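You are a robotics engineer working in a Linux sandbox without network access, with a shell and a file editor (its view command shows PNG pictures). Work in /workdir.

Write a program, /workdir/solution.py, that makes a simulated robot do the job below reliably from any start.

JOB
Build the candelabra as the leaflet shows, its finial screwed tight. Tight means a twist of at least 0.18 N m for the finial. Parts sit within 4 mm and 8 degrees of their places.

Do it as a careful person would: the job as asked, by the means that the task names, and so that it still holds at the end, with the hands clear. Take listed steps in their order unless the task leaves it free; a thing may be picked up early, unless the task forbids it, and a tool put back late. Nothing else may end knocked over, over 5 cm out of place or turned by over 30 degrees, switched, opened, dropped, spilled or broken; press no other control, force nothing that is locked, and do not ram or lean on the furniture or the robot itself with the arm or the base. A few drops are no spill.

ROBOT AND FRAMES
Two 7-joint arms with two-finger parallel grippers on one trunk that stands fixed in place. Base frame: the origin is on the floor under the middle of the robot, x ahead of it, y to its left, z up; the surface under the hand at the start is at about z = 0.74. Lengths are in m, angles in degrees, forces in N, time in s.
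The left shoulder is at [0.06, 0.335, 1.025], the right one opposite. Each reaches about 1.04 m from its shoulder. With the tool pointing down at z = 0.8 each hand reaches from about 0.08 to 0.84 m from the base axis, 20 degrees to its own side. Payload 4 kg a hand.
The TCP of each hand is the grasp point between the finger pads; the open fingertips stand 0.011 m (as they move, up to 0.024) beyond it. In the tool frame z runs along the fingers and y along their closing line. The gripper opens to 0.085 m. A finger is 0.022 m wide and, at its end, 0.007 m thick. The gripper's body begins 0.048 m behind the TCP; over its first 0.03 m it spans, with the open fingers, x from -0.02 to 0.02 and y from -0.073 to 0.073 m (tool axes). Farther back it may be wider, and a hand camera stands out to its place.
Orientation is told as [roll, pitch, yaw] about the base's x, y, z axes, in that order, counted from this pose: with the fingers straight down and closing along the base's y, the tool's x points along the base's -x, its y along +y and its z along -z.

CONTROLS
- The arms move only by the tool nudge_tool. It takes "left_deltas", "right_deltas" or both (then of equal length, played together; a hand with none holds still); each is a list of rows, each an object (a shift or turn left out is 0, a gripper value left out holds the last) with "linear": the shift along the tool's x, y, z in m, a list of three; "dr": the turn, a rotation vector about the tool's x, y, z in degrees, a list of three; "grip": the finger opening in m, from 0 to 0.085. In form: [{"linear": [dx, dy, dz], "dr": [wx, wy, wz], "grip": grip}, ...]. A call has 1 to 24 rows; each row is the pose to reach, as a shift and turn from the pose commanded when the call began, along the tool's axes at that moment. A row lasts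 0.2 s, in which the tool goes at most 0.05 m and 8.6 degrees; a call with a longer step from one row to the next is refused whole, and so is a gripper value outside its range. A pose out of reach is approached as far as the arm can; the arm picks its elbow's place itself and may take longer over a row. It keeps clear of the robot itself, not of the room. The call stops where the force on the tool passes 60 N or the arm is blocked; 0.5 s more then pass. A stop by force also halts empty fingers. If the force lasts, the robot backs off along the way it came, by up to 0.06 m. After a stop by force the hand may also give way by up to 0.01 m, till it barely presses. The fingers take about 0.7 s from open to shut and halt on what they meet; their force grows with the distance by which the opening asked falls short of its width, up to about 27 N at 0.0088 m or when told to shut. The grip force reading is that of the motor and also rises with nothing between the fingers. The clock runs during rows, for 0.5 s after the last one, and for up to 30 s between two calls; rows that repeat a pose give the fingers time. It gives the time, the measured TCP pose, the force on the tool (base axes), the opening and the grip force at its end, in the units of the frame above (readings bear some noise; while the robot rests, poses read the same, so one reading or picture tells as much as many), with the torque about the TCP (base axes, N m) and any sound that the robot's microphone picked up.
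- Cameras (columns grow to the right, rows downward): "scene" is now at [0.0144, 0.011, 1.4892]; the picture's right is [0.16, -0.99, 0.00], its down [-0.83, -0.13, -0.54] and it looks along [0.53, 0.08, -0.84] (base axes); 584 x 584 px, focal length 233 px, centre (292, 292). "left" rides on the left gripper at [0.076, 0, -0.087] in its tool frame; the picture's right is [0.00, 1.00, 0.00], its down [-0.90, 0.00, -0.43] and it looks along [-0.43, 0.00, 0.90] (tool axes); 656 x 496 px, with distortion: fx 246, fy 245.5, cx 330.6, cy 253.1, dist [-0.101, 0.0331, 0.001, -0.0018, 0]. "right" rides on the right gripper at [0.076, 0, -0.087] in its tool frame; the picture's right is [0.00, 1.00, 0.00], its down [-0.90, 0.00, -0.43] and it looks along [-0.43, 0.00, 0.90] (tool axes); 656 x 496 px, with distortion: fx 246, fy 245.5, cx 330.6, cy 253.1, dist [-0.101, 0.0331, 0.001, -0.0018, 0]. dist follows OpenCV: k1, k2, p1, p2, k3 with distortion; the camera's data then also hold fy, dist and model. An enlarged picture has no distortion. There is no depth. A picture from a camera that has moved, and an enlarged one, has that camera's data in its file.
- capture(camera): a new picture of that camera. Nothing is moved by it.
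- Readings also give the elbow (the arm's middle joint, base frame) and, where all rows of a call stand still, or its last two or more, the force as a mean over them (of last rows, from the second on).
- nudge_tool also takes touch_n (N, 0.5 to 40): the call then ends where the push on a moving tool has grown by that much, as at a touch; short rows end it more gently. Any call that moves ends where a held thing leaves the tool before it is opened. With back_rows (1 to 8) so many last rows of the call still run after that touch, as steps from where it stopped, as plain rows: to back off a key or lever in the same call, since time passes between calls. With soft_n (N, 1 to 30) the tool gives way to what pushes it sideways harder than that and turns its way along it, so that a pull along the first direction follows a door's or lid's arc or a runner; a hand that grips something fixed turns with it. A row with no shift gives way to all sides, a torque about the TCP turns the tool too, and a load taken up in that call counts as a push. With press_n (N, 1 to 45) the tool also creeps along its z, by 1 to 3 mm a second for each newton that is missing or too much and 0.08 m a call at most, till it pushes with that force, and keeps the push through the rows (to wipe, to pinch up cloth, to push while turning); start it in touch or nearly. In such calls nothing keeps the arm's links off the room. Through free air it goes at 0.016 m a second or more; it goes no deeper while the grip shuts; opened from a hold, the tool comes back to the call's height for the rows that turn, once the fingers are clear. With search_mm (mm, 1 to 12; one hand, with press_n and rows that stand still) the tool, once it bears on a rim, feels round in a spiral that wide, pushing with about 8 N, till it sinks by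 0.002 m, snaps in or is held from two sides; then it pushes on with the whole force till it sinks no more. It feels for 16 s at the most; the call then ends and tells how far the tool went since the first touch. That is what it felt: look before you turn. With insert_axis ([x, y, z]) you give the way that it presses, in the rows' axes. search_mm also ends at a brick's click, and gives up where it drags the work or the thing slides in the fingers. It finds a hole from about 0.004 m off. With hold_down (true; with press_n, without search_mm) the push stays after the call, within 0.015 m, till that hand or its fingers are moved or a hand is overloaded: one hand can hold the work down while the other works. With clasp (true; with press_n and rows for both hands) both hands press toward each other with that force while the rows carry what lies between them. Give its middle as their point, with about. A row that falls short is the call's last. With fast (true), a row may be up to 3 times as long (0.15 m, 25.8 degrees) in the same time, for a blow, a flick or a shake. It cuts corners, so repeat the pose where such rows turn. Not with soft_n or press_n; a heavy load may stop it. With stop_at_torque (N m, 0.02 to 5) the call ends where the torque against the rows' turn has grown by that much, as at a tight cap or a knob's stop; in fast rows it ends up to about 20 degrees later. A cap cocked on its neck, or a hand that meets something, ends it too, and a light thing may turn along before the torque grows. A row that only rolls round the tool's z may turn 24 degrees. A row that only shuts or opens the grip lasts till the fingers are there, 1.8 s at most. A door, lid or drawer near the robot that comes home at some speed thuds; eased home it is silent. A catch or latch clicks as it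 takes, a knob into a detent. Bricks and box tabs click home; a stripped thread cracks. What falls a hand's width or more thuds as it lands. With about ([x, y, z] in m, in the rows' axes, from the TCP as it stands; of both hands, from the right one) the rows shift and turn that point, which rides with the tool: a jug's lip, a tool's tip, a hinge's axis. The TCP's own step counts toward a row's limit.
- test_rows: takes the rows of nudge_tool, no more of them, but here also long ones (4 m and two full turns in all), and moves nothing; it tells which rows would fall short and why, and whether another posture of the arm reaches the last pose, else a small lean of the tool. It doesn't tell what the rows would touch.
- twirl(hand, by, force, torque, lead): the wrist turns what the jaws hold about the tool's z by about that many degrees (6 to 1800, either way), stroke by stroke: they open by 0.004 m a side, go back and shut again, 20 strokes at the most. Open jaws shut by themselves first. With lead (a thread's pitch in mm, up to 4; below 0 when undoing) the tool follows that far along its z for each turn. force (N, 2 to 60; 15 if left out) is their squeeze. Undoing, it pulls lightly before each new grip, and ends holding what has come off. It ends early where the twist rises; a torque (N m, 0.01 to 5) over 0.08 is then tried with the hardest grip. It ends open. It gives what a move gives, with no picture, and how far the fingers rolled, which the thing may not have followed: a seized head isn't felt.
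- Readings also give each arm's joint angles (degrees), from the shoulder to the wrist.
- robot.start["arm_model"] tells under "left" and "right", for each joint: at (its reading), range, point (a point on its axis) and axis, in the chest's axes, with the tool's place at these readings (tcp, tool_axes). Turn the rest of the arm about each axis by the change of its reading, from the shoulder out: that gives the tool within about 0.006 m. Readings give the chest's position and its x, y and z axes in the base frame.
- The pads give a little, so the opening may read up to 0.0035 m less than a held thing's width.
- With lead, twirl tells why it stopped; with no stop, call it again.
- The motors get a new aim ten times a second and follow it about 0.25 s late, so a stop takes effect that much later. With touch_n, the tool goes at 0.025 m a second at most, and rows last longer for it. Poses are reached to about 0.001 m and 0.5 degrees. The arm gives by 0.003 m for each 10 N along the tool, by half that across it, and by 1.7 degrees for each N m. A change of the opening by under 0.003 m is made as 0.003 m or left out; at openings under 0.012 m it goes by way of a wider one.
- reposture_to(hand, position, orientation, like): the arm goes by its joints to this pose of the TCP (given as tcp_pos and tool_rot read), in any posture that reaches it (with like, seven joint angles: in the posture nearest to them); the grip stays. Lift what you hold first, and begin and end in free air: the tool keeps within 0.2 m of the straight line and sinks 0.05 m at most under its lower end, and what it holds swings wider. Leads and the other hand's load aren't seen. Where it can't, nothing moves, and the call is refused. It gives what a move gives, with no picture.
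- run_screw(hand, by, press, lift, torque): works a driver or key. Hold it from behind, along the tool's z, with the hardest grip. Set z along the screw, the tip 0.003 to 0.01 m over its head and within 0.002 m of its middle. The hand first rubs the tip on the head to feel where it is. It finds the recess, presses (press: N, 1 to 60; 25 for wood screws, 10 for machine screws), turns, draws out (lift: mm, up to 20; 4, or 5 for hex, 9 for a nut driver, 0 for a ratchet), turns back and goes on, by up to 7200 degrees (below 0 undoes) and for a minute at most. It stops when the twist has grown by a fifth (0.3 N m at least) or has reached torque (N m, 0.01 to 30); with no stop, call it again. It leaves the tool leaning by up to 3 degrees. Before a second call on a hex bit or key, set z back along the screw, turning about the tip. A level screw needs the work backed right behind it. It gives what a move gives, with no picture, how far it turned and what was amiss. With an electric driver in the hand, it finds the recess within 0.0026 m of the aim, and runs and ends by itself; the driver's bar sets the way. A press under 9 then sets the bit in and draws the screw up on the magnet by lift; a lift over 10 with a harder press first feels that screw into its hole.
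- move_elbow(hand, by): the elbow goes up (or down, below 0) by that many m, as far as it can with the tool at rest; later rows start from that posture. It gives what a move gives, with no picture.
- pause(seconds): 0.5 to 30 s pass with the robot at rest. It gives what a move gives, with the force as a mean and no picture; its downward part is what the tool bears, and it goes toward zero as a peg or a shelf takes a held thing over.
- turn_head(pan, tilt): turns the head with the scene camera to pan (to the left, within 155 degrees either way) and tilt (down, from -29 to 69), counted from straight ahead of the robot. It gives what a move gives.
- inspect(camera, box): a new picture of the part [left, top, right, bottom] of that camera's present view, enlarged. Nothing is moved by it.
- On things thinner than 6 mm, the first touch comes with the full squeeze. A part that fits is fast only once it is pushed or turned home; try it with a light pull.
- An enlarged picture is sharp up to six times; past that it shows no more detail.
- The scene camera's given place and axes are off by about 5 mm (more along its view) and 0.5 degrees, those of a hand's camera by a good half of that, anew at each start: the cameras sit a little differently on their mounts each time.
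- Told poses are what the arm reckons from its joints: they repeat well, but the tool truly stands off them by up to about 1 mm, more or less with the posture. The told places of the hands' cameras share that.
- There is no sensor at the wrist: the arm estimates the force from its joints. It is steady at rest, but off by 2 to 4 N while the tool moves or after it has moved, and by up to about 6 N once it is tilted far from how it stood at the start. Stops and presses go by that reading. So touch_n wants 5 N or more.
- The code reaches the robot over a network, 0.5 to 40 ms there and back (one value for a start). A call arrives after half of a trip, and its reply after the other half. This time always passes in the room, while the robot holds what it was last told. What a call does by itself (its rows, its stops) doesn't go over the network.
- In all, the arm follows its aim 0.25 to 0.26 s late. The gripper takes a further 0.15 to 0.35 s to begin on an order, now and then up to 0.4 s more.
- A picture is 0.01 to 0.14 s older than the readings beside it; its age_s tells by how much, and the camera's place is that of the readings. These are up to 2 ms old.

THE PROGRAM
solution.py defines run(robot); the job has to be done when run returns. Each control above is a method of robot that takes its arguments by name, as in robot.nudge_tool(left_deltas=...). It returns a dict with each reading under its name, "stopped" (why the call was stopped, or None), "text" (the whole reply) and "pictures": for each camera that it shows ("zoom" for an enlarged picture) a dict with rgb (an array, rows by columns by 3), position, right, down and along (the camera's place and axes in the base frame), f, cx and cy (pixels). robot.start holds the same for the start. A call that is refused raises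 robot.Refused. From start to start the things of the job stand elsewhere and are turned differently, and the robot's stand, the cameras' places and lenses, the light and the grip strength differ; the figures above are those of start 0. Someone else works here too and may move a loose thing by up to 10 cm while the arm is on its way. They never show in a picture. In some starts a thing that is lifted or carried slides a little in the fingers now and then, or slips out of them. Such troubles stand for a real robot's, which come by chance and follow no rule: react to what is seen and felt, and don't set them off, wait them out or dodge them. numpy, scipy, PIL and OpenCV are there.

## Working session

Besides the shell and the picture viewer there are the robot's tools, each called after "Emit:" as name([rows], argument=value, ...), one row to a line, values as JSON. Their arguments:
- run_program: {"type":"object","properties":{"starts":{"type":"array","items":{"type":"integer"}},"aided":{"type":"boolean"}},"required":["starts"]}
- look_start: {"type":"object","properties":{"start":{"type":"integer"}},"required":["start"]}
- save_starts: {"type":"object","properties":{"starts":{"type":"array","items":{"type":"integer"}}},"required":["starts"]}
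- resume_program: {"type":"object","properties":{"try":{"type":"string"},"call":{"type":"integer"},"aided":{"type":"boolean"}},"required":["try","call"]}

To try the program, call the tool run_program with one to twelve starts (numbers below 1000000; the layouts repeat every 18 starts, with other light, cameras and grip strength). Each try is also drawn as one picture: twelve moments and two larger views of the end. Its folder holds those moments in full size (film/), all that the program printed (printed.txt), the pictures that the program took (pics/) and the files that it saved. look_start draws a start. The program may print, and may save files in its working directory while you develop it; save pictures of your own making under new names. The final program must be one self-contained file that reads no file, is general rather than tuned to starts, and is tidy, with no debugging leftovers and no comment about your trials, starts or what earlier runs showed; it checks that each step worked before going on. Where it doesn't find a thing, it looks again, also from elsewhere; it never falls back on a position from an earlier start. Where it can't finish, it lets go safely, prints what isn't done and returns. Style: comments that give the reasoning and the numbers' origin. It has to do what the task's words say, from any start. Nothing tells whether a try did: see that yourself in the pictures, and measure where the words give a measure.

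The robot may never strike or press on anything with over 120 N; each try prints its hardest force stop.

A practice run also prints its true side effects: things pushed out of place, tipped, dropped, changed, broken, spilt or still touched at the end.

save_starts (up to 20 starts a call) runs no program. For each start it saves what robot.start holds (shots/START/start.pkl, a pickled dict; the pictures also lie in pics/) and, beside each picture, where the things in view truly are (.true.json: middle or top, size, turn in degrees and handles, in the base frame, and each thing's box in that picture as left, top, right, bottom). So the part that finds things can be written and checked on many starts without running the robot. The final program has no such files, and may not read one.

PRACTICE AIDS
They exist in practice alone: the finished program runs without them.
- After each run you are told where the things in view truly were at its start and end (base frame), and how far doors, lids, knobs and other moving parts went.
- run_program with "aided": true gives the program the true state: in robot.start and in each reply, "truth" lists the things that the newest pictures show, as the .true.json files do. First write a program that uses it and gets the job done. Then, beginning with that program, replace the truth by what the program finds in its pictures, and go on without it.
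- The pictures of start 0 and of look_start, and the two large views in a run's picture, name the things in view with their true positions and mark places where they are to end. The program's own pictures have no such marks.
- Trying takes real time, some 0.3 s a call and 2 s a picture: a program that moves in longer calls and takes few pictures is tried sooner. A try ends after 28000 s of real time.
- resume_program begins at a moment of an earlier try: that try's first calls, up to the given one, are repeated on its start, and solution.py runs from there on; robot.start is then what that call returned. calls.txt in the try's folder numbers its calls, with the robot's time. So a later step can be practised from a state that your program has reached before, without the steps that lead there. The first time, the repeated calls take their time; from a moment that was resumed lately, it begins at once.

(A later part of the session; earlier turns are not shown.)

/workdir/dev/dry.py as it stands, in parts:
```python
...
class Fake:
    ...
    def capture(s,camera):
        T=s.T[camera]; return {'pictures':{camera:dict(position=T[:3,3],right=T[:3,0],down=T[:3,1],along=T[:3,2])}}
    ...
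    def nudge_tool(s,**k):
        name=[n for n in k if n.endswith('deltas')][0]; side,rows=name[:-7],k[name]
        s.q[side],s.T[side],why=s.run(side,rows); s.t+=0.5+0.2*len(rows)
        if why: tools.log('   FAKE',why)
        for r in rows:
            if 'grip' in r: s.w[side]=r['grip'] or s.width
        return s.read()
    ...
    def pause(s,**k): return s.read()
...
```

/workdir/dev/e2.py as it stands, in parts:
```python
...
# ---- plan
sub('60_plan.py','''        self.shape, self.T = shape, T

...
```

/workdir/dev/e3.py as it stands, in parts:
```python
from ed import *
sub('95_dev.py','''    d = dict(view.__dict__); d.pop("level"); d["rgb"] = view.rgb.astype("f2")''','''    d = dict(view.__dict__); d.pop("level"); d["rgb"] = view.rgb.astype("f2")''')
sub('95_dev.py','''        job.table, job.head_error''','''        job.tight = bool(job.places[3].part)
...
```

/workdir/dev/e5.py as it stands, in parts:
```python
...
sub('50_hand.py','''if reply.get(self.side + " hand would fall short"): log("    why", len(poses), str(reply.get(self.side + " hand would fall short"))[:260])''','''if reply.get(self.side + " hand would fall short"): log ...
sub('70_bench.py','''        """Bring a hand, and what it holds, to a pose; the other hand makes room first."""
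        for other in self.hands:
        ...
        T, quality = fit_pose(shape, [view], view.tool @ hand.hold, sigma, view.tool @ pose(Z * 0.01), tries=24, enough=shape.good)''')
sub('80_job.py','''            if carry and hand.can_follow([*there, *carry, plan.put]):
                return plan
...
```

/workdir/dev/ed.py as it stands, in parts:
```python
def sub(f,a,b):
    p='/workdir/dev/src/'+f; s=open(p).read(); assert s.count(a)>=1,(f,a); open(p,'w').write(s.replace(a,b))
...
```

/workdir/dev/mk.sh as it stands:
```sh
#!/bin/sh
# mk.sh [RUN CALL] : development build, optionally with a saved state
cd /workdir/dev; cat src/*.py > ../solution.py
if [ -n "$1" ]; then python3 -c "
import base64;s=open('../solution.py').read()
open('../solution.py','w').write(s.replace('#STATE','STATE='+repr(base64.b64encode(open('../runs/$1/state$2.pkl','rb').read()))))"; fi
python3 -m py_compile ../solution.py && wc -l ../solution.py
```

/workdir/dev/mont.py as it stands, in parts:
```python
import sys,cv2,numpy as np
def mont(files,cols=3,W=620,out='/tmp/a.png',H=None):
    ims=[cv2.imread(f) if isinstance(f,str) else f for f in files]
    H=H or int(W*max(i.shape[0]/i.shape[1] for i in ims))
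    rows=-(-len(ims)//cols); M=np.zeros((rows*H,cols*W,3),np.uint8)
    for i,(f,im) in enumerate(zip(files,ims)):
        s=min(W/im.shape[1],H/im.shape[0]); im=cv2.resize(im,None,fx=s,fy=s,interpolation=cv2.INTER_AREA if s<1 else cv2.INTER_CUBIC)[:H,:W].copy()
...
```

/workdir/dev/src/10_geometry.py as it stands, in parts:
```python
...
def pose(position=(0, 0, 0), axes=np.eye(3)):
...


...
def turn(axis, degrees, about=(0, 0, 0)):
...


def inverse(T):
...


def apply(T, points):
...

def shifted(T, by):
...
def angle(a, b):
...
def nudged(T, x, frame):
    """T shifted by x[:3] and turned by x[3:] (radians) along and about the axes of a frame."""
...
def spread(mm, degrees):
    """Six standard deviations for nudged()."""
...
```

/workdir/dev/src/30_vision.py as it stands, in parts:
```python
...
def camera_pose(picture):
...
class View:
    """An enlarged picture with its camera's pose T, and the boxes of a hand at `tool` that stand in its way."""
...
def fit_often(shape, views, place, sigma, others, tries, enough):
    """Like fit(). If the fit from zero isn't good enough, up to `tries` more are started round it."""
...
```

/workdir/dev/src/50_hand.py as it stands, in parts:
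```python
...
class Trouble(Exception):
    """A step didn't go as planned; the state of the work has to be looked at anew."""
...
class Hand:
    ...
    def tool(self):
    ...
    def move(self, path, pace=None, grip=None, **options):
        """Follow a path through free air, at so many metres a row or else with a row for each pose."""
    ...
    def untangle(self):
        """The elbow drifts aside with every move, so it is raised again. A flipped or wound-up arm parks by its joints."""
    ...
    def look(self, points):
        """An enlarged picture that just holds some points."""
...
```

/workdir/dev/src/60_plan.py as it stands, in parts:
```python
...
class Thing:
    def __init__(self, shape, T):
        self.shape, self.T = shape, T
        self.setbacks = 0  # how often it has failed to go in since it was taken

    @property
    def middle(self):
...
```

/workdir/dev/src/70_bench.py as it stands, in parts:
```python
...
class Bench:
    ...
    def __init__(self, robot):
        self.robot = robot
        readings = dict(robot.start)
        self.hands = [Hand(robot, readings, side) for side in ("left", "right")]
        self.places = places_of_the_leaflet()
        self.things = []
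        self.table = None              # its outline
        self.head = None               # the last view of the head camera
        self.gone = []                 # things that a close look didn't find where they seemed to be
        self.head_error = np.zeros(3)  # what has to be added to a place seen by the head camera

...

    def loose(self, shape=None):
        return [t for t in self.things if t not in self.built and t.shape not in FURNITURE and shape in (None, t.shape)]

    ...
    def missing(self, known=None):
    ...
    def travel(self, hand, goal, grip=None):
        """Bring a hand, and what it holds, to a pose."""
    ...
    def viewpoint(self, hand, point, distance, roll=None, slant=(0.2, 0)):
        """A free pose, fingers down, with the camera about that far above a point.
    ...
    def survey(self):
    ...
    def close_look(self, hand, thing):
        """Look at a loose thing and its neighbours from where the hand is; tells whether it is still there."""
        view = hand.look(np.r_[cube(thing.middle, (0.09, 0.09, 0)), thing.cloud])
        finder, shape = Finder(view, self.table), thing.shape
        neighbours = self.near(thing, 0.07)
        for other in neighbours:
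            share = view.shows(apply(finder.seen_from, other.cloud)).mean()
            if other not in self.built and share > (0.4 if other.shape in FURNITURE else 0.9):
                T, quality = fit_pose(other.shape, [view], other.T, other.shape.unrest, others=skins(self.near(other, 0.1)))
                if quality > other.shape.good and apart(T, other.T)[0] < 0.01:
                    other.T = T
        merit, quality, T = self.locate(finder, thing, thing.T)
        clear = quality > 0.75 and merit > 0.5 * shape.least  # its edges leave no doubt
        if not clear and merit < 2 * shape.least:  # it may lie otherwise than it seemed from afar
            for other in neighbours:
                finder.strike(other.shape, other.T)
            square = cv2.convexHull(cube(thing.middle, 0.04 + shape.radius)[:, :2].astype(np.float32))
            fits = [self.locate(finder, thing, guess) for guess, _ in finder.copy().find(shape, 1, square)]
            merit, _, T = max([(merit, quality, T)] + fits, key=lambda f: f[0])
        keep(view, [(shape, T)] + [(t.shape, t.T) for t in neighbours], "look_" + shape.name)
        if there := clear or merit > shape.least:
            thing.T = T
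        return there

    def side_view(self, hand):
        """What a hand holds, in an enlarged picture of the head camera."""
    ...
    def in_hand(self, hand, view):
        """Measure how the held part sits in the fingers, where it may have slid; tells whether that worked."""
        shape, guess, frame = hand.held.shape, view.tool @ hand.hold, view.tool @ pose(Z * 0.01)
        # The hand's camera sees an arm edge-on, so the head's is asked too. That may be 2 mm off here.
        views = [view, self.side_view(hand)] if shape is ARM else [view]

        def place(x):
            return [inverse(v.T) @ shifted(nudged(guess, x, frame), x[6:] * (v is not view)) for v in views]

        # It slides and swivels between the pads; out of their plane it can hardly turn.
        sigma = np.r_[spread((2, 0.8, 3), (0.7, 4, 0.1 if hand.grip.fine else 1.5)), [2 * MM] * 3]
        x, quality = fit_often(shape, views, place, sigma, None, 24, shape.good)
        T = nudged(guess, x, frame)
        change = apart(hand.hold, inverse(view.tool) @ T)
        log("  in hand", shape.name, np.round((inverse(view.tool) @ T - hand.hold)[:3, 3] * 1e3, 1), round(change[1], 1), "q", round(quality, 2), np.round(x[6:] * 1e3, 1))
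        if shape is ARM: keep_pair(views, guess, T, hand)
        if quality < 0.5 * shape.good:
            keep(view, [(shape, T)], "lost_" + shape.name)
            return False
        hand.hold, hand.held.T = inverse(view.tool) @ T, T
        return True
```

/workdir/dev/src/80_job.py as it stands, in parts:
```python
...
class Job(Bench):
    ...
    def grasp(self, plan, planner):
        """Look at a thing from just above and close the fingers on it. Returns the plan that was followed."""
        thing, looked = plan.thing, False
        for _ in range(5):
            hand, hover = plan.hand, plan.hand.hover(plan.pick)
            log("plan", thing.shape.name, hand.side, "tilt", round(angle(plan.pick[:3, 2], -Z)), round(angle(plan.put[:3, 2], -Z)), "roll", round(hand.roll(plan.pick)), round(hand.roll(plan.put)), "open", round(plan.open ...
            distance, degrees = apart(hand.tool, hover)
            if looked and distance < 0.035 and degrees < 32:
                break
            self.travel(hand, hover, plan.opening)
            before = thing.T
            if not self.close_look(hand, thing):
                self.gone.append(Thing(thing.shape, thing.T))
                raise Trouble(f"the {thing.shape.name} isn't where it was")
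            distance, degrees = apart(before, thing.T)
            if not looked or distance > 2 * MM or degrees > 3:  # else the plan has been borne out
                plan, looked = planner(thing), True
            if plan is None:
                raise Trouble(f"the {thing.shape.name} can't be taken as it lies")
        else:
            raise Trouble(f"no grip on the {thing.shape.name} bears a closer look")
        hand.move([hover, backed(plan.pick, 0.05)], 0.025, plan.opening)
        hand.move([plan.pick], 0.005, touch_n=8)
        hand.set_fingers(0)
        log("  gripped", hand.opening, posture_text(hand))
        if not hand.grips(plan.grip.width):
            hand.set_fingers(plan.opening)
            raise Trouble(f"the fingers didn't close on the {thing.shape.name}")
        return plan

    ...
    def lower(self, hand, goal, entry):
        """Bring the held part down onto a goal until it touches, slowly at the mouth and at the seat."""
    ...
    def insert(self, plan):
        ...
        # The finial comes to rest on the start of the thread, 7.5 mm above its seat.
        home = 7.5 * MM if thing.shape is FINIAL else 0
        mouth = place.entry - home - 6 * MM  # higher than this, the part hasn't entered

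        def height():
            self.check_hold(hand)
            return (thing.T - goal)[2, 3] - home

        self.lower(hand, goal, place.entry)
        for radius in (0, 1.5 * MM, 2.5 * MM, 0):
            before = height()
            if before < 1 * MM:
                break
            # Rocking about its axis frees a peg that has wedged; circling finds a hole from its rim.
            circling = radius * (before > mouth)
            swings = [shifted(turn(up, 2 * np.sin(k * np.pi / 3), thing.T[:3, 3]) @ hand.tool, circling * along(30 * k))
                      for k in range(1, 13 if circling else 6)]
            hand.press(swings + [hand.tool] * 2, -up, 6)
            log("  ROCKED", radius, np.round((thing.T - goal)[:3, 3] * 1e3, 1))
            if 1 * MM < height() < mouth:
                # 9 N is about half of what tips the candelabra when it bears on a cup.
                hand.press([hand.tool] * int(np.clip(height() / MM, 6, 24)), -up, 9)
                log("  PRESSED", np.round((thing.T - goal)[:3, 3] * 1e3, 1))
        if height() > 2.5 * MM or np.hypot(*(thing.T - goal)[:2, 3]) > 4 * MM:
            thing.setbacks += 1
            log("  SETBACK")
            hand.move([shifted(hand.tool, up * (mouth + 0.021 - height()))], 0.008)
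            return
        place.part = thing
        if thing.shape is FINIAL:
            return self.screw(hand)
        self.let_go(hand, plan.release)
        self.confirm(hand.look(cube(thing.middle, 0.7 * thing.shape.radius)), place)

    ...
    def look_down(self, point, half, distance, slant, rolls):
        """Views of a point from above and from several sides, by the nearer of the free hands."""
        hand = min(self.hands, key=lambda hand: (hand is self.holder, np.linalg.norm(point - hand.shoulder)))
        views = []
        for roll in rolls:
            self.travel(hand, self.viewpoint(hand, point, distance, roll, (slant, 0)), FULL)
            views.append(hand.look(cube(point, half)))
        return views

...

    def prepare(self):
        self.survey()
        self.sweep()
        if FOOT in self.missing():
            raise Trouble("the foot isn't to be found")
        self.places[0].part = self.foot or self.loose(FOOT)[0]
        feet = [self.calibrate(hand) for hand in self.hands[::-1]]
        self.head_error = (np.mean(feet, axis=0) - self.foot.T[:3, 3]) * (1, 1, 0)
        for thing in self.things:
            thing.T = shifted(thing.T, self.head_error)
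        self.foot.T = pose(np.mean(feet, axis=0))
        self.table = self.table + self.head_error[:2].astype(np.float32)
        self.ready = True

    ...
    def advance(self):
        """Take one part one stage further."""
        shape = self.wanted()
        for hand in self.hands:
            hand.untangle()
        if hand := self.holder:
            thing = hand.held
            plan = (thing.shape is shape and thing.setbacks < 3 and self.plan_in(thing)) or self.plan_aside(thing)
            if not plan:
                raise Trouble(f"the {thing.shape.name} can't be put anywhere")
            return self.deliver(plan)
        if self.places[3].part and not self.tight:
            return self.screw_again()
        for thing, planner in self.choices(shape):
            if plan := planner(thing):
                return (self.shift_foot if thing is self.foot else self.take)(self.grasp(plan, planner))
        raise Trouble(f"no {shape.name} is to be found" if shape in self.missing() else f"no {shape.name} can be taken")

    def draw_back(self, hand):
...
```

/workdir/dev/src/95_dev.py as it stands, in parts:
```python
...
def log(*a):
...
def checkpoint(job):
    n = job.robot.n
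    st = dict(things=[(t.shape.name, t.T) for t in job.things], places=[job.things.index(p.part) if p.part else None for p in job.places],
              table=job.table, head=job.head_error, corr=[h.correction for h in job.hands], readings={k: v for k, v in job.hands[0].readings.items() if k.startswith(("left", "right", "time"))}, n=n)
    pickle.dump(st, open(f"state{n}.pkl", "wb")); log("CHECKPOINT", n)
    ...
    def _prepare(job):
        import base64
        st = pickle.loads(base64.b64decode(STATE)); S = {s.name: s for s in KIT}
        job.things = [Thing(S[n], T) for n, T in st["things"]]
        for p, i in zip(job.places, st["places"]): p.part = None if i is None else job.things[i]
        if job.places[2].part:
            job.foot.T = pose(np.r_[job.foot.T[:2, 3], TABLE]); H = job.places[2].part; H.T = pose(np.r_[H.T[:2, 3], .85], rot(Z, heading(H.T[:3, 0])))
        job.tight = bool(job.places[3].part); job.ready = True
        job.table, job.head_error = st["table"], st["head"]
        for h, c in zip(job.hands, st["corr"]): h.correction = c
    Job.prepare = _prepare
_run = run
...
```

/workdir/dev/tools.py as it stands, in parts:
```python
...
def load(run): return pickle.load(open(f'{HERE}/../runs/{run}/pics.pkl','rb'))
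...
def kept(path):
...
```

Emit:
save_starts(starts=[38,40,41,42,43,44,45,46,47,48,49,50,51,52,53,54,55,56,57,58])

```text
shots/38: start.pkl, pics/000_scene.true.json, pics/000_right.true.json, pics/000_left.true.json
shots/40: start.pkl, pics/000_scene.true.json, pics/000_right.true.json, pics/000_left.true.json
shots/41: start.pkl, pics/000_scene.true.json, pics/000_right.true.json, pics/000_left.true.json
shots/42: start.pkl, pics/000_scene.true.json, pics/000_right.true.json, pics/000_left.true.json
shots/43: start.pkl, pics/000_scene.true.json, pics/000_right.true.json, pics/000_left.true.json
shots/44: start.pkl, pics/000_scene.true.json, pics/000_right.true.json, pics/000_left.true.json
shots/45: start.pkl, pics/000_scene.true.json, pics/000_right.true.json, pics/000_left.true.json
shots/46: start.pkl, pics/000_scene.true.json, pics/000_right.true.json, pics/000_left.true.json
shots/47: start.pkl, pics/000_scene.true.json, pics/000_right.true.json, pics/000_left.true.json
shots/48: start.pkl, pics/000_scene.true.json, pics/000_right.true.json, pics/000_left.true.json
shots/49: start.pkl, pics/000_scene.true.json, pics/000_right.true.json, pics/000_left.true.json
shots/50: start.pkl, pics/000_scene.true.json, pics/000_right.true.json, pics/000_left.true.json
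shots/51: start.pkl, pics/000_scene.true.json, pics/000_right.true.json, pics/000_left.true.json
shots/52: start.pkl, pics/000_scene.true.json, pics/000_right.true.json, pics/000_left.true.json
shots/53: start.pkl, pics/000_scene.true.json, pics/000_right.true.json, pics/000_left.true.json
shots/54: start.pkl, pics/000_scene.true.json, pics/000_right.true.json, pics/000_left.true.json
shots/55: start.pkl, pics/000_scene.true.json, pics/000_right.true.json, pics/000_left.true.json
shots/56: start.pkl, pics/000_scene.true.json, pics/000_right.true.json, pics/000_left.true.json
shots/57: start.pkl, pics/000_scene.true.json, pics/000_right.true.json, pics/000_left.true.json
shots/58: start.pkl, pics/000_scene.true.json, pics/000_right.true.json, pics/000_left.true.json
```

```bash
cd /workdir; python3 - <<'E'
import pickle,glob,numpy as np
for f in sorted(glob.glob('shots/*/start.pkl'),key=lambda f:int(f.split('/')[1])):
    s=pickle.load(open(f,'rb'))
    print(f.split('/')[1].rjust(3),*[f"{np.round(s[h+'_joint angles']).astype(int).tolist()} {np.round(s[h+'_tcp_pos'],2).tolist()} {np.round(s[h+'_tool_rot']).astype(int).tolist()}".replace(' ','') for h in ('left','right')])
print({k:[j['range'] for j in v['joints']] if 'joints' in v else v.keys() for k,v in s['arm_model'].items() if isinstance(v,dict)})
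E
```

```text
  0 [-4,27,-32,82,14,75,151][0.51,0.2,1.01][0,0,0] [-15,32,-50,86,25,74,142][0.5,-0.2,0.99][0,0,0]
  1 [6,21,-32,84,11,78,141][0.44,0.12,1.05][0,0,0] [-10,32,-46,84,23,74,142][0.51,-0.19,0.99][0,0,0]
  2 [26,21,-26,85,9,76,127][0.38,0.02,1.04][0,0,0] [28,23,61,90,-20,79,-145][0.47,-0.43,1.04][0,0,0]
  3 [-15,32,-54,80,26,81,141][0.51,0.19,1.03][0,0,0] [-25,34,-66,83,31,83,139][0.5,-0.22,1.03][0,0,0]
  4 [-8,31,-43,83,22,75,143][0.51,0.18,1.0][0,0,0] [-14,17,-48,88,12,81,145][0.42,-0.18,1.07][0,0,0]
  5 [-4,19,-41,87,13,78,142][0.43,0.15,1.05][0,0,0] [-45,34,-84,88,33,88,141][0.46,-0.3,1.06][0,0,0]
  6 [20,28,-22,82,11,72,136][0.46,0.06,0.99][0,0,0] [35,34,76,94,-33,78,-134][0.48,-0.42,1.0][0,0,0]
  7 [14,25,-27,81,11,77,138][0.45,0.08,1.03][0,0,0] [29,42,68,79,-38,84,-143][0.57,-0.38,0.99][0,0,0]
  8 [5,19,-32,82,10,82,143][0.44,0.13,1.07][0,0,0] [-4,20,-42,86,14,79,141][0.44,-0.15,1.05][0,0,0]
  9 [-19,29,-51,86,23,76,146][0.49,0.23,1.01][0,0,0] [-32,33,-68,91,31,77,140][0.48,-0.26,1.0][0,0,0]
 10 [20,23,-20,74,8,85,141][0.45,0.08,1.08][0,0,0] [-44,38,-86,91,38,87,137][0.46,-0.29,1.04][0,0,0]
 11 [-17,28,-47,86,21,75,148][0.49,0.22,1.01][0,0,0] [-36,39,-80,90,38,84,134][0.48,-0.26,1.02][0,0,0]
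 12 [-7,27,-36,82,16,77,150][0.51,0.2,1.02][0,0,0] [-27,32,-62,89,29,76,142][0.49,-0.24,1.01][0,0,0]
 13 [14,36,-26,69,16,78,141][0.54,0.08,0.99][0,0,0] [-39,38,-67,86,35,79,150][0.52,-0.34,1.0][0,0,0]
 14 [-2,20,-39,86,13,79,141][0.44,0.14,1.05][0,0,0] [4,18,-32,80,9,85,145][0.44,-0.14,1.09][0,0,0]
 15 [-2,30,-35,78,17,77,147][0.52,0.17,1.02][0,0,0] [-19,30,-53,85,24,77,144][0.5,-0.22,1.01][0,0,0]
 16 [23,28,-19,82,10,71,137][0.46,0.05,0.99][0,0,0] [24,41,66,77,-37,85,-141][0.56,-0.42,1.0][0,0,0]
 17 [6,20,-33,80,11,83,142][0.44,0.12,1.08][0,0,0] [-15,16,-49,88,12,81,145][0.42,-0.18,1.07][0,0,0]
 38 [23,19,-26,88,8,75,130][0.37,0.05,1.03][0,0,0] [116,-39,76,95,37,95,140][0.42,-0.35,1.08][0,0,0]
 40 [-1,32,-39,75,20,80,143][0.52,0.15,1.02][0,0,0] [-29,31,-68,80,28,87,143][0.49,-0.24,1.07][0,0,0]
 41 [1,33,-36,77,20,76,142][0.53,0.14,0.99][0,0,0] [-38,36,-70,86,34,82,146][0.5,-0.31,1.02][0,0,0]
 42 [18,22,-22,75,8,84,141][0.45,0.09,1.08][0,0,0] [15,32,52,80,-25,80,-143][0.53,-0.46,1.01][0,0,0]
 43 [6,19,-29,83,9,80,144][0.44,0.13,1.06][0,0,0] [-38,34,-79,85,33,88,140][0.47,-0.27,1.06][0,0,0]
 44 [-7,26,-36,81,15,78,151][0.5,0.2,1.03][0,0,0] [-28,31,-66,82,28,85,143][0.49,-0.24,1.06][0,0,0]
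 45 [-2,23,-44,84,16,80,137][0.44,0.13,1.05][0,0,0] [-20,30,-54,84,24,78,144][0.5,-0.22,1.02][0,0,0]
 46 [24,23,-16,70,6,88,142][0.45,0.07,1.09][0,0,0] [-49,39,-90,94,39,87,136][0.45,-0.31,1.04][0,0,0]
 47 [-4,19,-21,83,7,79,162][0.48,0.25,1.06][0,0,0] [-28,31,-64,84,28,83,143][0.49,-0.24,1.04][0,0,0]
 48 [-3,32,-40,78,20,77,143][0.52,0.16,1.01][0,0,0] [-9,18,-45,84,12,84,144][0.43,-0.17,1.09][0,0,0]
 49 [8,34,-32,68,17,82,142][0.53,0.11,1.02][0,0,0] [-44,38,-86,92,38,86,136][0.46,-0.29,1.04][0,0,0]
 50 [-1,16,-34,87,9,79,147][0.43,0.16,1.06][0,0,0] [-9,18,-44,87,12,80,144][0.43,-0.17,1.07][0,0,0]
 51 [-12,32,-50,78,24,81,142][0.51,0.18,1.03][0,0,0] [-10,31,-46,79,22,80,143][0.51,-0.18,1.03][0,0,0]
 52 [12,21,-26,78,9,83,142][0.45,0.11,1.07][0,0,0] [-31,35,-57,84,30,77,152][0.53,-0.31,0.99][0,0,0]
 53 [-9,23,-31,88,12,73,157][0.49,0.24,1.01][0,0,0] [-31,21,-72,88,20,86,139][0.41,-0.2,1.09][0,0,0]
 54 [-2,18,-39,80,12,85,143][0.44,0.15,1.09][0,0,0] [-13,32,-47,86,24,73,143][0.51,-0.2,0.99][0,0,0]
 55 [-15,29,-49,80,22,81,146][0.5,0.21,1.04][0,0,0] [-9,20,-50,81,15,86,140][0.43,-0.15,1.09][0,0,0]
 56 [28,41,-17,45,11,95,140][0.54,0.0,1.06][0,0,0] [28,19,58,88,-16,82,-149][0.46,-0.42,1.07][0,0,0]
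 57 [16,22,-23,79,9,80,141][0.45,0.09,1.05][0,0,0] [-48,36,-88,90,36,89,139][0.45,-0.31,1.06][0,0,0]
 58 [-2,32,-40,77,21,78,142][0.52,0.15,1.01][0,0,0] [-34,35,-78,83,34,89,138][0.48,-0.26,1.06][0,0,0]
{'left': dict_keys(['at', 'range', 'point', 'axis', 'slides', 'tcp', 'tool_axes']), 'right': dict_keys(['at', 'range', 'point', 'axis', 'slides', 'tcp', 'tool_axes'])}
```

```bash
cd /workdir; cat > dev/h4.py <<'E'
from tools import *
import sys
rows=[]
for tf in sorted(glob.glob('../runs/02*/k*_truth.pkl')):
    n=int(os.path.basename(tf)[1:4]); d=os.path.dirname(tf)
    truth,fine=pickle.load(open(tf,'rb'))
    A,items,_=kept(f'{d}/k{n-1:03d}_pairA.pkl'); B,_,_=kept(f'{d}/k{n:03d}_pairB.pkl')
    guess=items[1][1]; frame=A.tool@pose(Z*.01)
    out=[]
    def err(T): return np.round((apply(T,ARM.centre)-truth['centre'])*1e3@A.tool[:3,:3],1)
    print(d[-7:],n,'fine',fine,'nominal',err(guess),'tilt',round(angle(guess[:3,2],Z),1),truth['tilt'])
    for name,views in (('A',[A]),('B',[B]),('AB',[A,B])):
        def place(x): return [inverse(v.T)@shifted(nudged(guess,x,frame),x[6:]*(v is not A)) for v in views]
        sigma=np.r_[spread((2,.8,3),(.7,4,.1 if fine else 1.5)),[2*MM]*3]
        x,q=fit(ARM,views,place,sigma); T=nudged(guess,x,frame)
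        x2,q2=fit_often(ARM,views,place,sigma,None,24,.6); T2=nudged(guess,x2,frame)
        print('   ',name,'first',err(T),round(angle(T[:3,2],Z),1),'q',round(q,2),'| often',err(T2),round(angle(T2[:3,2],Z),1),'q',round(q2,2),'chi',round(np.sum((x2/sigma)**2),1))
E
cd dev; time python3 h4.py
```

```text
start35 26 fine True nominal [-1.5 -0.6  2.4] tilt 0.1 1
    A first [-1.4 -1.2  2.7] 0.7 q 0.57 | often [-1.4 -1.3  2.7] 0.7 q 0.57 chi 1.1
    B first [-1.  -1.8  7.9] 1.7 q 0.55 | often [-1.  -1.8  8. ] 1.7 q 0.55 chi 19.4
    AB first [-2.3 -1.1  5.3] 1.6 q 0.53 | often [-2.3 -1.2  5.4] 1.5 q 0.54 chi 21.9
start35 31 fine True nominal [-1.8 -0.3 -0.1] tilt 0.0 4
    A first [-2.8 -0.6 -0.2] 0.3 q 0.62 | often [-2.8 -0.6 -0.2] 0.3 q 0.62 chi 1.1
    B first [-0.9  1.   7.4] 3.3 q 0.56 | often [-0.9  1.   7.5] 3.3 q 0.57 chi 23.7
    AB first [-2.3 -0.5  2.2] 3.2 q 0.57 | often [-2.3 -0.5  2.2] 3.2 q 0.57 chi 30.6
start35 36 fine True nominal [-0.7  0.   2.4] tilt 0.5 2
    A first [-2.2 -0.4  1.9] 1.3 q 0.67 | often [-2.2 -0.4  1.9] 1.3 q 0.67 chi 1.9
    B first [2.2 0.  5.5] 2.1 q 0.68 | often [2.2 0.  5.5] 2.1 q 0.68 chi 16.1
    AB first [-2.1 -0.1  1.7] 2.2 q 0.66 | often [-2.1 -0.1  1.7] 2.2 q 0.66 chi 22.3
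start35 41 fine True nominal [-3.6 -0.7  0.6] tilt 0.4 4
    A first [-4.7 -0.9  2.5] 0.7 q 0.51 | often [-4.4 -1.   0.6] 0.9 q 0.52 chi 0.8
    B first [-3.  -0.5  2.4] 2.6 q 0.63 | often [-3.  -0.5  2.4] 2.6 q 0.63 chi 0.7
    AB first [-3.6 -1.   2.5] 2.9 q 0.57 | often [-3.6 -1.   2.5] 2.9 q 0.57 chi 1.7
start37 24 fine True nominal [-0.7 -0.7  1.3] tilt 0.4 0
    A first [-1.5 -0.3  1.6] 0.6 q 0.61 | often [-1.5 -0.3  1.6] 0.6 q 0.61 chi 0.5
    B first [ 0.2 -1.4  3.8] 1.5 q 0.58 | often [ 0.2 -1.5  3.9] 1.5 q 0.59 chi 7.7
    AB first [-1.5 -0.2  1.6] 1.3 q 0.58 | often [-1.5 -0.2  1.6] 1.3 q 0.58 chi 12.0
start37 29 fine True nominal [-2.  -0.4  1.3] tilt 0.1 1
    A first [-2.8  0.   1.6] 0.3 q 0.61 | often [-2.8  0.   1.6] 0.3 q 0.61 chi 0.9
    B first [ 0.1 -0.3  2.8] 1.0 q 0.53 | often [ 0.1 -0.3  2.9] 1.0 q 0.54 chi 2.4
    AB first [-2.6  0.   1.4] 0.6 q 0.55 | often [-2.6  0.   1.4] 0.6 q 0.55 chi 4.0
start37 34 fine False nominal [-1.4  0.   1. ] tilt 2.2 1
    A first [-0.5  0.9  0.8] 1.3 q 0.55 | often [-0.5  0.9  0.8] 1.3 q 0.56 chi 1.2
    B first [0.8 0.2 1.9] 1.4 q 0.53 | often [0.8 0.2 1.9] 1.4 q 0.53 chi 1.3
    AB first [-0.5  0.8  1. ] 1.3 q 0.53 | often [-0.5  0.8  1. ] 1.3 q 0.53 chi 3.3
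start37 38 fine True nominal [-0.1 -0.2  2.1] tilt 0.2 0
    A first [-1.5 -0.9  1.6] 0.5 q 0.57 | often [-1.5 -0.9  1.6] 0.5 q 0.58 chi 1.5
    B first [-1.  -0.3  0.9] 1.5 q 0.62 | often [-1.  -0.3  0.9] 1.5 q 0.62 chi 0.4
    AB first [-1.7 -0.9  1.9] 0.8 q 0.59 | often [-1.7 -0.9  1.9] 0.8 q 0.59 chi 1.6
start37 43 fine True nominal [-1.3 -0.3  1.7] tilt 0.3 1
    A first [-0.9  0.   2.2] 1.2 q 0.69 | often [-0.9  0.   2.2] 1.2 q 0.69 chi 0.8
    B first [-1.9  0.6  5.2] 1.6 q 0.5 | often [-2.   0.6  5.7] 1.6 q 0.51 chi 10.4
    AB first [-1.   0.   2.4] 1.3 q 0.55 | often [-1.9 -0.   5.1] 1.6 q 0.55 chi 10.8
start39 24 fine True nominal [ 1.2 -0.7  1.4] tilt 0.1 1
    A first [-0.7 -1.4  1.8] 1.3 q 0.63 | often [-0.7 -1.4  1.8] 1.3 q 0.63 chi 6.0
    B first [ 1.  -0.7  0.5] 1.5 q 0.62 | often [ 1.  -0.7  0.5] 1.5 q 0.62 chi 1.2
    AB first [-0.4 -1.3  1.4] 1.2 q 0.6 | often [-0.4 -1.3  1.3] 1.3 q 0.6 chi 5.0
start39 29 fine True nominal [-0.6 -0.1  1.2] tilt 0.2 1
    A first [-2.8 -0.9  1.6] 0.6 q 0.67 | often [-2.8 -0.9  1.6] 0.6 q 0.67 chi 2.5
    B first [-1.2  0.1 -1.1] 1.0 q 0.58 | often [-1.2  0.1 -1.1] 1.0 q 0.58 chi 1.4
    AB first [-2.8 -0.8  1.6] 0.5 q 0.63 | often [-2.8 -0.8  1.6] 0.5 q 0.63 chi 5.4
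start39 34 fine True nominal [-1.4 -0.1  2. ] tilt 0.3 1
    A first [-3.   0.5  2.9] 0.2 q 0.63 | often [-3.   0.5  2.9] 0.2 q 0.63 chi 1.8
    B first [-0.6  0.2 -0.5] 0.7 q 0.63 | often [-0.6  0.2 -0.5] 0.7 q 0.63 chi 2.3
    AB first [-2.6  0.5  2.2] 0.5 q 0.63 | often [-2.6  0.5  2.2] 0.5 q 0.63 chi 6.2
start39 39 fine True nominal [-2.3  0.2  1.8] tilt 2.5 3
    A first [-2.1 -0.2  0.9] 2.8 q 0.63 | often [-2.1 -0.2  0.9] 2.8 q 0.63 chi 0.5
    B first [-1.4  1.2  3.8] 2.3 q 0.59 | often [-1.4  1.1  3.7] 2.3 q 0.59 chi 10.6
    AB first [-2.3 -0.2  1.1] 2.5 q 0.59 | often [-2.3 -0.1  1.1] 2.5 q 0.59 chi 14.4
start39 43 fine True nominal [-0.2 -0.1 -0.2] tilt 1.9 2
    A first [-2.9 -0.5  0.8] 2.3 q 0.74 | often [-2.9 -0.5  0.8] 2.3 q 0.74 chi 6.1
    B first [ 0.4 -0.   1.6] 2.6 q 0.61 | often [ 0.4 -0.   1.6] 2.6 q 0.61 chi 0.8
    AB first [-2.9 -0.5  0.8] 2.4 q 0.65 | often [-2.9 -0.5  0.8] 2.4 q 0.65 chi 8.7
start39 47 fine True nominal [-1.  -0.5  2.3] tilt 0.1 1
    A first [-2.7 -1.3  1.4] 0.4 q 0.61 | often [-2.7 -1.3  1.4] 0.4 q 0.61 chi 2.3
    B first [-2.  -0.7  1.4] 0.5 q 0.55 | often [-2.  -0.8  1.5] 0.5 q 0.56 chi 1.4
    AB first [-2.8 -1.3  1.5] 0.5 q 0.59 | often [-2.8 -1.3  1.5] 0.5 q 0.59 chi 2.6
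real	0m32.383s
user	0m32.352s
sys	0m0.115s
```

```bash
cd /workdir; ls runs/023_start35/*pair*jpg | head -8; python3 dev/mont.py 4 400 $(ls runs/023_start35/*pair*jpg | head -8)
```

```text
runs/023_start35/k025_pairA.jpg
runs/023_start35/k026_pairB.jpg
runs/023_start35/k030_pairA.jpg
runs/023_start35/k031_pairB.jpg
runs/023_start35/k035_pairA.jpg
runs/023_start35/k036_pairB.jpg
runs/023_start35/k040_pairA.jpg
runs/023_start35/k041_pairB.jpg
```

```bash
cd /workdir; cat > dev/h4.py <<'E'
from tools import *
import sys
res={}
for tf in sorted(glob.glob('../runs/02*/k*_truth.pkl')):
    n=int(os.path.basename(tf)[1:4]); d=os.path.dirname(tf)
    truth,fine=pickle.load(open(tf,'rb'))
    A,items,_=kept(f'{d}/k{n-1:03d}_pairA.pkl'); B,_,_=kept(f'{d}/k{n:03d}_pairB.pkl')
    guess=items[1][1]; frame=A.tool@pose(Z*.01); views=[A,B]
    def err(T): return np.round((apply(T,ARM.centre)-truth['centre'])*1e3@A.tool[:3,:3],1)
    line=f"{d[-7:]} {n} t{truth['tilt']}"
    for name,ns in (('iso4',(4,4,4)),('iso8',(8,8,8)),('cam',(2.5,2.5,10)),('cam3',(3.5,3.5,10))):
        def place(x): return [pose(x[6:]*(v is not A))@inverse(v.T)@nudged(guess,x,frame) for v in views]
        sigma=np.r_[spread((2,.8,3),(.7,4,.1 if fine else 1.5)),np.array(ns)*MM]
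        x,q=fit_often(ARM,views,place,sigma,None,24,.6); T=nudged(guess,x,frame)
        line+=f" |{name} {err(T)} {angle(T[:3,2],Z):.1f} q{q:.2f}"
        res.setdefault(name,[]).append([*err(T),angle(T[:3,2],Z)-truth['tilt'],q,*x[6:]*1e3])
    print(line)
for k,v in res.items(): print(k,np.round(np.mean(v,0),2),np.round(np.std(v,0),2))
E
cd dev; time python3 h4.py
```

```text
start35 26 t1 |iso4 [-1.2 -1.1  2.5] 1.5 q0.54 |iso8 [-1.2 -1.1  2.4] 1.4 q0.55 |cam [-1.2 -1.1  2.4] 1.4 q0.55 |cam3 [-1.2 -1.1  2.4] 1.4 q0.55
start35 31 t4 |iso4 [-2.  -0.5  1.8] 3.4 q0.59 |iso8 [-1.9 -0.5  1.6] 3.4 q0.59 |cam [-1.8 -0.5  1.5] 3.4 q0.59 |cam3 [-1.8 -0.5  1.6] 3.4 q0.59
start35 36 t2 |iso4 [-2.2 -0.1  1.8] 2.1 q0.67 |iso8 [-2.3 -0.1  1.9] 2.1 q0.68 |cam [-2.3 -0.1  2. ] 1.9 q0.66 |cam3 [-2.3 -0.2  2. ] 1.7 q0.65
start35 41 t4 |iso4 [-3.6 -1.   2.4] 2.9 q0.57 |iso8 [-3.5 -1.   2.3] 3.0 q0.56 |cam [-3.6 -1.   2.4] 3.0 q0.57 |cam3 [-3.5 -1.   2.3] 3.0 q0.57
start37 24 t0 |iso4 [-1.4 -0.2  1.5] 1.1 q0.59 |iso8 [-1.4 -0.2  1.5] 1.1 q0.59 |cam [-1.4 -0.2  1.4] 1.1 q0.59 |cam3 [-1.4 -0.2  1.5] 1.1 q0.59
start37 29 t1 |iso4 [-2.7  0.   1.5] 0.5 q0.56 |iso8 [-2.7  0.   1.5] 0.5 q0.56 |cam [-2.6  0.   1.4] 0.4 q0.56 |cam3 [-2.7  0.   1.5] 0.5 q0.56
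start37 34 t1 |iso4 [-0.5  0.8  1. ] 1.4 q0.54 |iso8 [-0.5  0.8  1. ] 1.4 q0.54 |cam [-0.5  0.8  1. ] 1.3 q0.54 |cam3 [-0.5  0.8  1. ] 1.4 q0.54
start37 38 t0 |iso4 [-1.7 -0.9  1.9] 0.8 q0.59 |iso8 [-1.7 -0.9  1.8] 0.7 q0.60 |cam [-1.7 -0.9  1.8] 0.7 q0.60 |cam3 [-1.6 -0.9  1.8] 0.7 q0.60
start37 43 t1 |iso4 [-0.9 -0.   2.2] 1.5 q0.57 |iso8 [-0.9 -0.   2.2] 1.5 q0.57 |cam [-0.8 -0.   2.1] 1.5 q0.57 |cam3 [-0.8 -0.   2.1] 1.5 q0.57
start39 24 t1 |iso4 [-0.4 -1.3  1.4] 1.2 q0.60 |iso8 [-0.5 -1.3  1.4] 1.2 q0.60 |cam [-0.4 -1.3  1.4] 1.2 q0.60 |cam3 [-0.4 -1.3  1.4] 1.2 q0.60
start39 29 t1 |iso4 [-3.1 -0.8  1.9] 0.7 q0.64 |iso8 [-3.1 -0.8  2. ] 0.8 q0.64 |cam [-2.9 -0.8  1.6] 0.5 q0.62 |cam3 [-2.9 -0.8  1.7] 0.6 q0.63
start39 34 t1 |iso4 [-2.7  0.5  2.4] 0.5 q0.63 |iso8 [-2.8  0.5  2.4] 0.5 q0.63 |cam [-2.6  0.5  2.3] 0.4 q0.63 |cam3 [-2.7  0.5  2.4] 0.5 q0.63
start39 39 t3 |iso4 [-2.2 -0.2  1. ] 2.6 q0.61 |iso8 [-2.2 -0.2  1. ] 2.7 q0.61 |cam [-2.1 -0.1  0.9] 2.7 q0.61 |cam3 [-2.2 -0.2  1. ] 2.7 q0.61
start39 43 t2 |iso4 [-2.9 -0.5  0.8] 2.3 q0.64 |iso8 [-2.9 -0.5  0.9] 2.3 q0.65 |cam [-2.8 -0.5  0.8] 2.3 q0.64 |cam3 [-2.9 -0.5  0.8] 2.3 q0.64
start39 47 t1 |iso4 [-2.8 -1.3  1.5] 0.5 q0.59 |iso8 [-2.7 -1.3  1.5] 0.5 q0.59 |cam [-2.7 -1.3  1.4] 0.5 q0.60 |cam3 [-2.7 -1.3  1.4] 0.5 q0.60
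iso4 [-2.02 -0.44  1.71  0.01  0.6  -0.83 -1.87  4.98] [0.94 0.61 0.51 0.58 0.04 1.27 1.54 4.26]
iso8 [-2.02 -0.44  1.69  0.01  0.6  -0.8  -2.03  6.39] [0.92 0.61 0.49 0.56 0.04 1.38 1.49 4.23]
cam [-1.96 -0.43  1.63 -0.03  0.6  -0.77 -1.96  6.4 ] [0.92 0.61 0.51 0.57 0.03 1.28 1.46 4.3 ]
cam3 [-1.97 -0.45  1.66 -0.03  0.59 -0.78 -2.03  6.72] [0.93 0.61 0.49 0.57 0.03 1.33 1.45 4.13]
real	1m5.963s
user	1m5.944s
sys	0m0.039s
```

View /tmp/a.png

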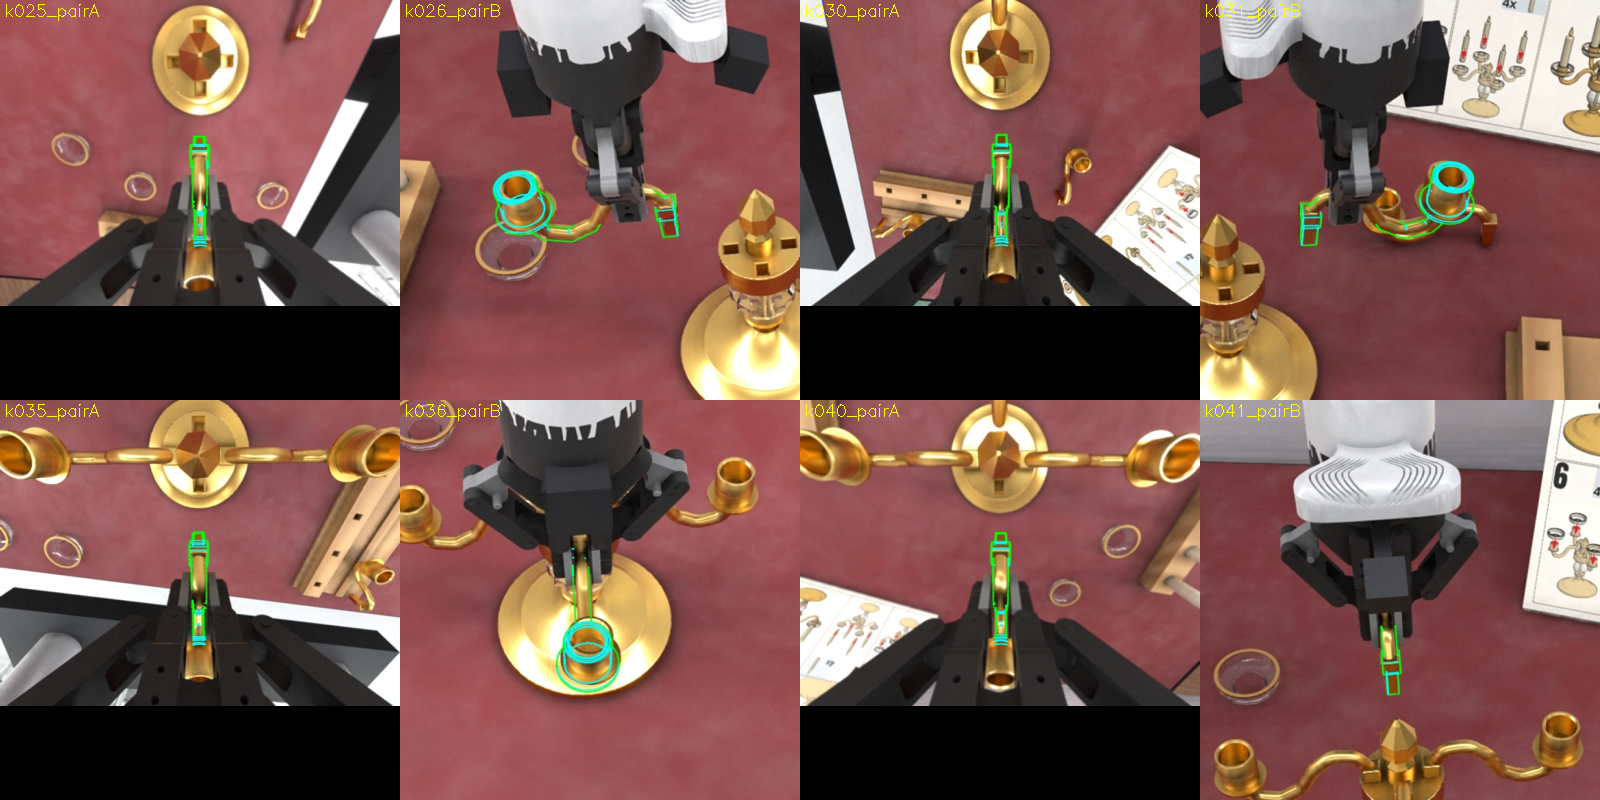

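```bash
cd /workdir/dev; cat ed.py; cat > /tmp/e.py <<'E'
from ed import *
sub('70_bench.py','''        # The hand's camera sees an arm edge-on, so the head's is asked too. That may be 2 mm off here.
        views = [view, self.side_view(hand)] if shape is ARM else [view]

        def place(x):
            return [inverse(v.T) @ shifted(nudged(guess, x, frame), x[6:] * (v is not view)) for v in views]

        # It slides and swivels between the pads; out of their plane it can hardly turn.
        sigma = np.r_[spread((2, 0.8, 3), (0.7, 4, 0.1 if hand.grip.fine else 1.5)), [2 * MM] * 3]
        x, quality = fit_often(shape, views, place, sigma, None, 24, shape.good)
''','''        # The hand's camera sees an arm edge-on, so the head's is asked too; x[6:] is that camera's own error.
        views = [view, self.side_view(hand)] if shape is ARM else [view]

        def place(x):
            return [pose(x[6:] * (v is not view)) @ inverse(v.T) @ nudged(guess, x, frame) for v in views]

        # It slides and swivels between the pads; out of their plane it can hardly turn.
        sigma = np.r_[spread((2, 0.8, 3), (0.7, 4, 0.1 if hand.grip.fine else 1.5)), np.array([2.5, 2.5, 8]) * MM]
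        x, quality = fit_often(shape, views, place, sigma, None, 24, 0.9 * shape.good)
        if quality < 0.7 * shape.good:  # it may have slid far
            wide = fit_often(shape, views, place, sigma * (2, 1, 2, 1, 4, 1, 1, 1, 1), None, 40, 0.9 * shape.good)
            x, quality = wide if wide[1] > quality + 0.1 else (x, quality)
''')
sub('60_plan.py','''        self.setbacks = 0  # how often it has failed to go in since it was taken
''','''        self.setbacks = 0      # how often it has failed to go in since it was taken
        self.examined = False  # whether a hand's camera has had a close look at it
''')
sub('70_bench.py','''        if there := clear or merit > shape.least:
            thing.T = T
        return there
''','''        if not clear and merit < shape.least:
            self.gone.append(Thing(shape, thing.T))
            raise Trouble(f"the {shape.name} isn't where it was")
        thing.T, thing.examined = T, True
''')
sub('70_bench.py','''from where the hand is; tells whether it is still there."""''','''from where the hand is."""''')
sub('80_job.py','''            if not self.close_look(hand, thing):
                self.gone.append(Thing(thing.shape, thing.T))
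                raise Trouble(f"the {thing.shape.name} isn't where it was")
''','''            self.close_look(hand, thing)
''')
sub('80_job.py','''        raise Trouble(f"no {shape.name} is to be found" if shape in self.missing() else f"no {shape.name} can be taken")
''','''        doubtful = [thing for thing in self.loose(shape) if not thing.examined]
        if not doubtful:
            raise Trouble(f"no {shape.name} is to be found" if shape in self.missing() else f"no {shape.name} can be taken")
        for thing in doubtful:  # from afar it may only have seemed hemmed in
            hand = self.nearer_hand(thing.middle)
            self.travel(hand, self.viewpoint(hand, thing.middle, 0.22, slant=(0.4, 0)), FULL)
            self.close_look(hand, thing)
''')
sub('80_job.py','''        hand = min(self.hands, key=lambda hand: (hand is self.holder, np.linalg.norm(point - hand.shoulder)))
        views = []
''','''        hand, views = self.nearer_hand(point), []
''')
sub('80_job.py','''from several sides, by the nearer of the free hands."""''','''from several sides."""''')
sub('70_bench.py','''    def loose(self, shape=None):''','''    def nearer_hand(self, point):
        """The nearer of the free hands."""
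        return min(self.hands, key=lambda hand: (hand is self.holder, np.linalg.norm(point - hand.shoulder)))

    def loose(self, shape=None):''')
sub('80_job.py','''    def prepare(self):
        self.survey()
''','''    def prepare(self):
        for hand in self.hands:
            hand.untangle()
        self.survey()
''')
sub('80_job.py','''        self.lower(hand, goal, place.entry)
        for radius in''','''        self.lower(hand, goal, place.entry)
        caught = height() > 8 * MM
        for radius in''')
sub('80_job.py','''        if height() > 2.5 * MM or np.hypot(*(thing.T - goal)[:2, 3]) > 4 * MM:
            thing.setbacks += 1
            log("  SETBACK")
            hand.move([shifted(hand.tool, up * (mouth + 0.021 - height()))], 0.008)
            return
''','''        out = shifted(hand.tool, up * (mouth + 0.021 - height()))
        entered = height() < 2.5 * MM and np.hypot(*(thing.T - goal)[:2, 3]) < 4 * MM
        if entered and caught and thing.shape is ARM:  # it may have swivelled in the fingers instead of going in
            entered = self.in_hand(hand, hand.look(thing.cloud)) and height() < 8 * MM
            log("  after rocking", round(height() * 1e3, 1))
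        if not entered:
            thing.setbacks += 1
            log("  SETBACK")
            return hand.move([out], 0.008)
''')
sub('95_dev.py','''table=job.table,''','''table=job.table, headT=job.head.T,''')
sub('95_dev.py','''        job.table, job.head_error = st["table"], st["head"]
''','''        job.table, job.head_error = st["table"], st["head"]
        job.head = View.__new__(View); job.head.T = st.get("headT", camera_pose(job.robot.start["pictures"]["scene"]) if "scene" in job.robot.start["pictures"] else None)
''')
E
PYTHONPATH=. python3 /tmp/e.py; ./mk.sh; grep -n "start\[" src/*.py
```

```text
def sub(f,a,b):
    p='/workdir/dev/src/'+f; s=open(p).read(); assert s.count(a)>=1,(f,a); open(p,'w').write(s.replace(a,b))
def cut(f,a,b,new):
    p='/workdir/dev/src/'+f; s=open(p).read(); i=s.index(a); j=s.index(b,i+1) if b else len(s); open(p,'w').write(s[:i]+new+s[j:])
2122 ../solution.py
src/20_shapes.py:46:        self.points = start[owner] + share[:, None] * run[owner]
src/70_bench.py:255:        lens = self.robot.start["pictures"]["scene"]
src/95_dev.py:61:        job.head = View.__new__(View); job.head.T = st.get("headT", camera_pose(job.robot.start["pictures"]["scene"]) if "scene" in job.robot.start["pictures"] else None)
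```

```bash
cd /workdir/dev; cat > /tmp/e.py <<'E'
from ed import *
sub('70_bench.py','''        lens = self.robot.start["pictures"]["scene"]
        seen = apply(inverse(self.head.T), hand.held.middle)
''','''        lens, seen = self.lens, apply(inverse(self.head.T), hand.held.middle)
''')
sub('70_bench.py','''        self.head = None               # the last view of the head camera
''','''        self.lens = robot.capture(camera="scene")["pictures"]["scene"]
        self.head = None               # the last view of the head camera
''')
sub('95_dev.py','''st.get("headT", camera_pose(job.robot.start["pictures"]["scene"]) if "scene" in job.robot.start["pictures"] else None)''','''shifted(camera_pose(job.lens), job.head_error)''')
sub('95_dev.py',''' headT=job.head.T,''','')
E
PYTHONPATH=. python3 /tmp/e.py; grep -n -E "CHECKPOINT|TWIRL|seated finial" ../runs/023_start39/log.txt | cut -c1-200 | head -12; grep -n twirl ../runs/023_start39/calls.txt
```

```text
34:[118 27] CHECKPOINT 72
47:[142 30] CHECKPOINT 93
57:[167 32] CHECKPOINT 112
71:[256 34] TWIRL 1020.0 None [4.526e-01 5.000e-04 9.227e-01]
72:[316 34] TWIRL 720.0 None [4.523e-01 7.000e-04 9.206e-01]
73:[369 34] TWIRL 425.0 the twist at the wrist rose to the torque asked for [4.527e-01 1.000e-04 9.192e-01]
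76:[373 36]   seated finial [ 0.1  0.5 -0.6] 0.3 q 0.66 
78:[373 36] CHECKPOINT 138
94:[403 41] CHECKPOINT 160
111:[439 46] CHECKPOINT 186
129:[466 48] CHECKPOINT 209
142:[489 53] CHECKPOINT 229
132:132 256.2 s twirl
133:133 316.4 s twirl
134:134 369.0 s twirl
```

```bash
cd /workdir; cat > solution.py <<'E'
import numpy as np
def run(robot):
    print(robot.start["text"][:900])
    s = "left" if robot.start["left_tcp_pos"][2] < 1 else "right"
    r = robot.nudge_tool(**{s+"_deltas":[{"grip":0.0}]})
    r = robot.pause(seconds=1); t0=np.array(r[s+"_ft_torque"]); print(r[s+"_gripper_width"], t0)
    out=[]
    for k in range(16):
        robot.nudge_tool(**{s+"_deltas":[{"dr":[0,0,-1.5]}]})
        r = robot.pause(seconds=0.5); out.append((r[s+"_tool_rot"][2], round(r[s+"_ft_torque"][2]-t0[2],3)))
    print(out)
E
```

```text
(no output)
```

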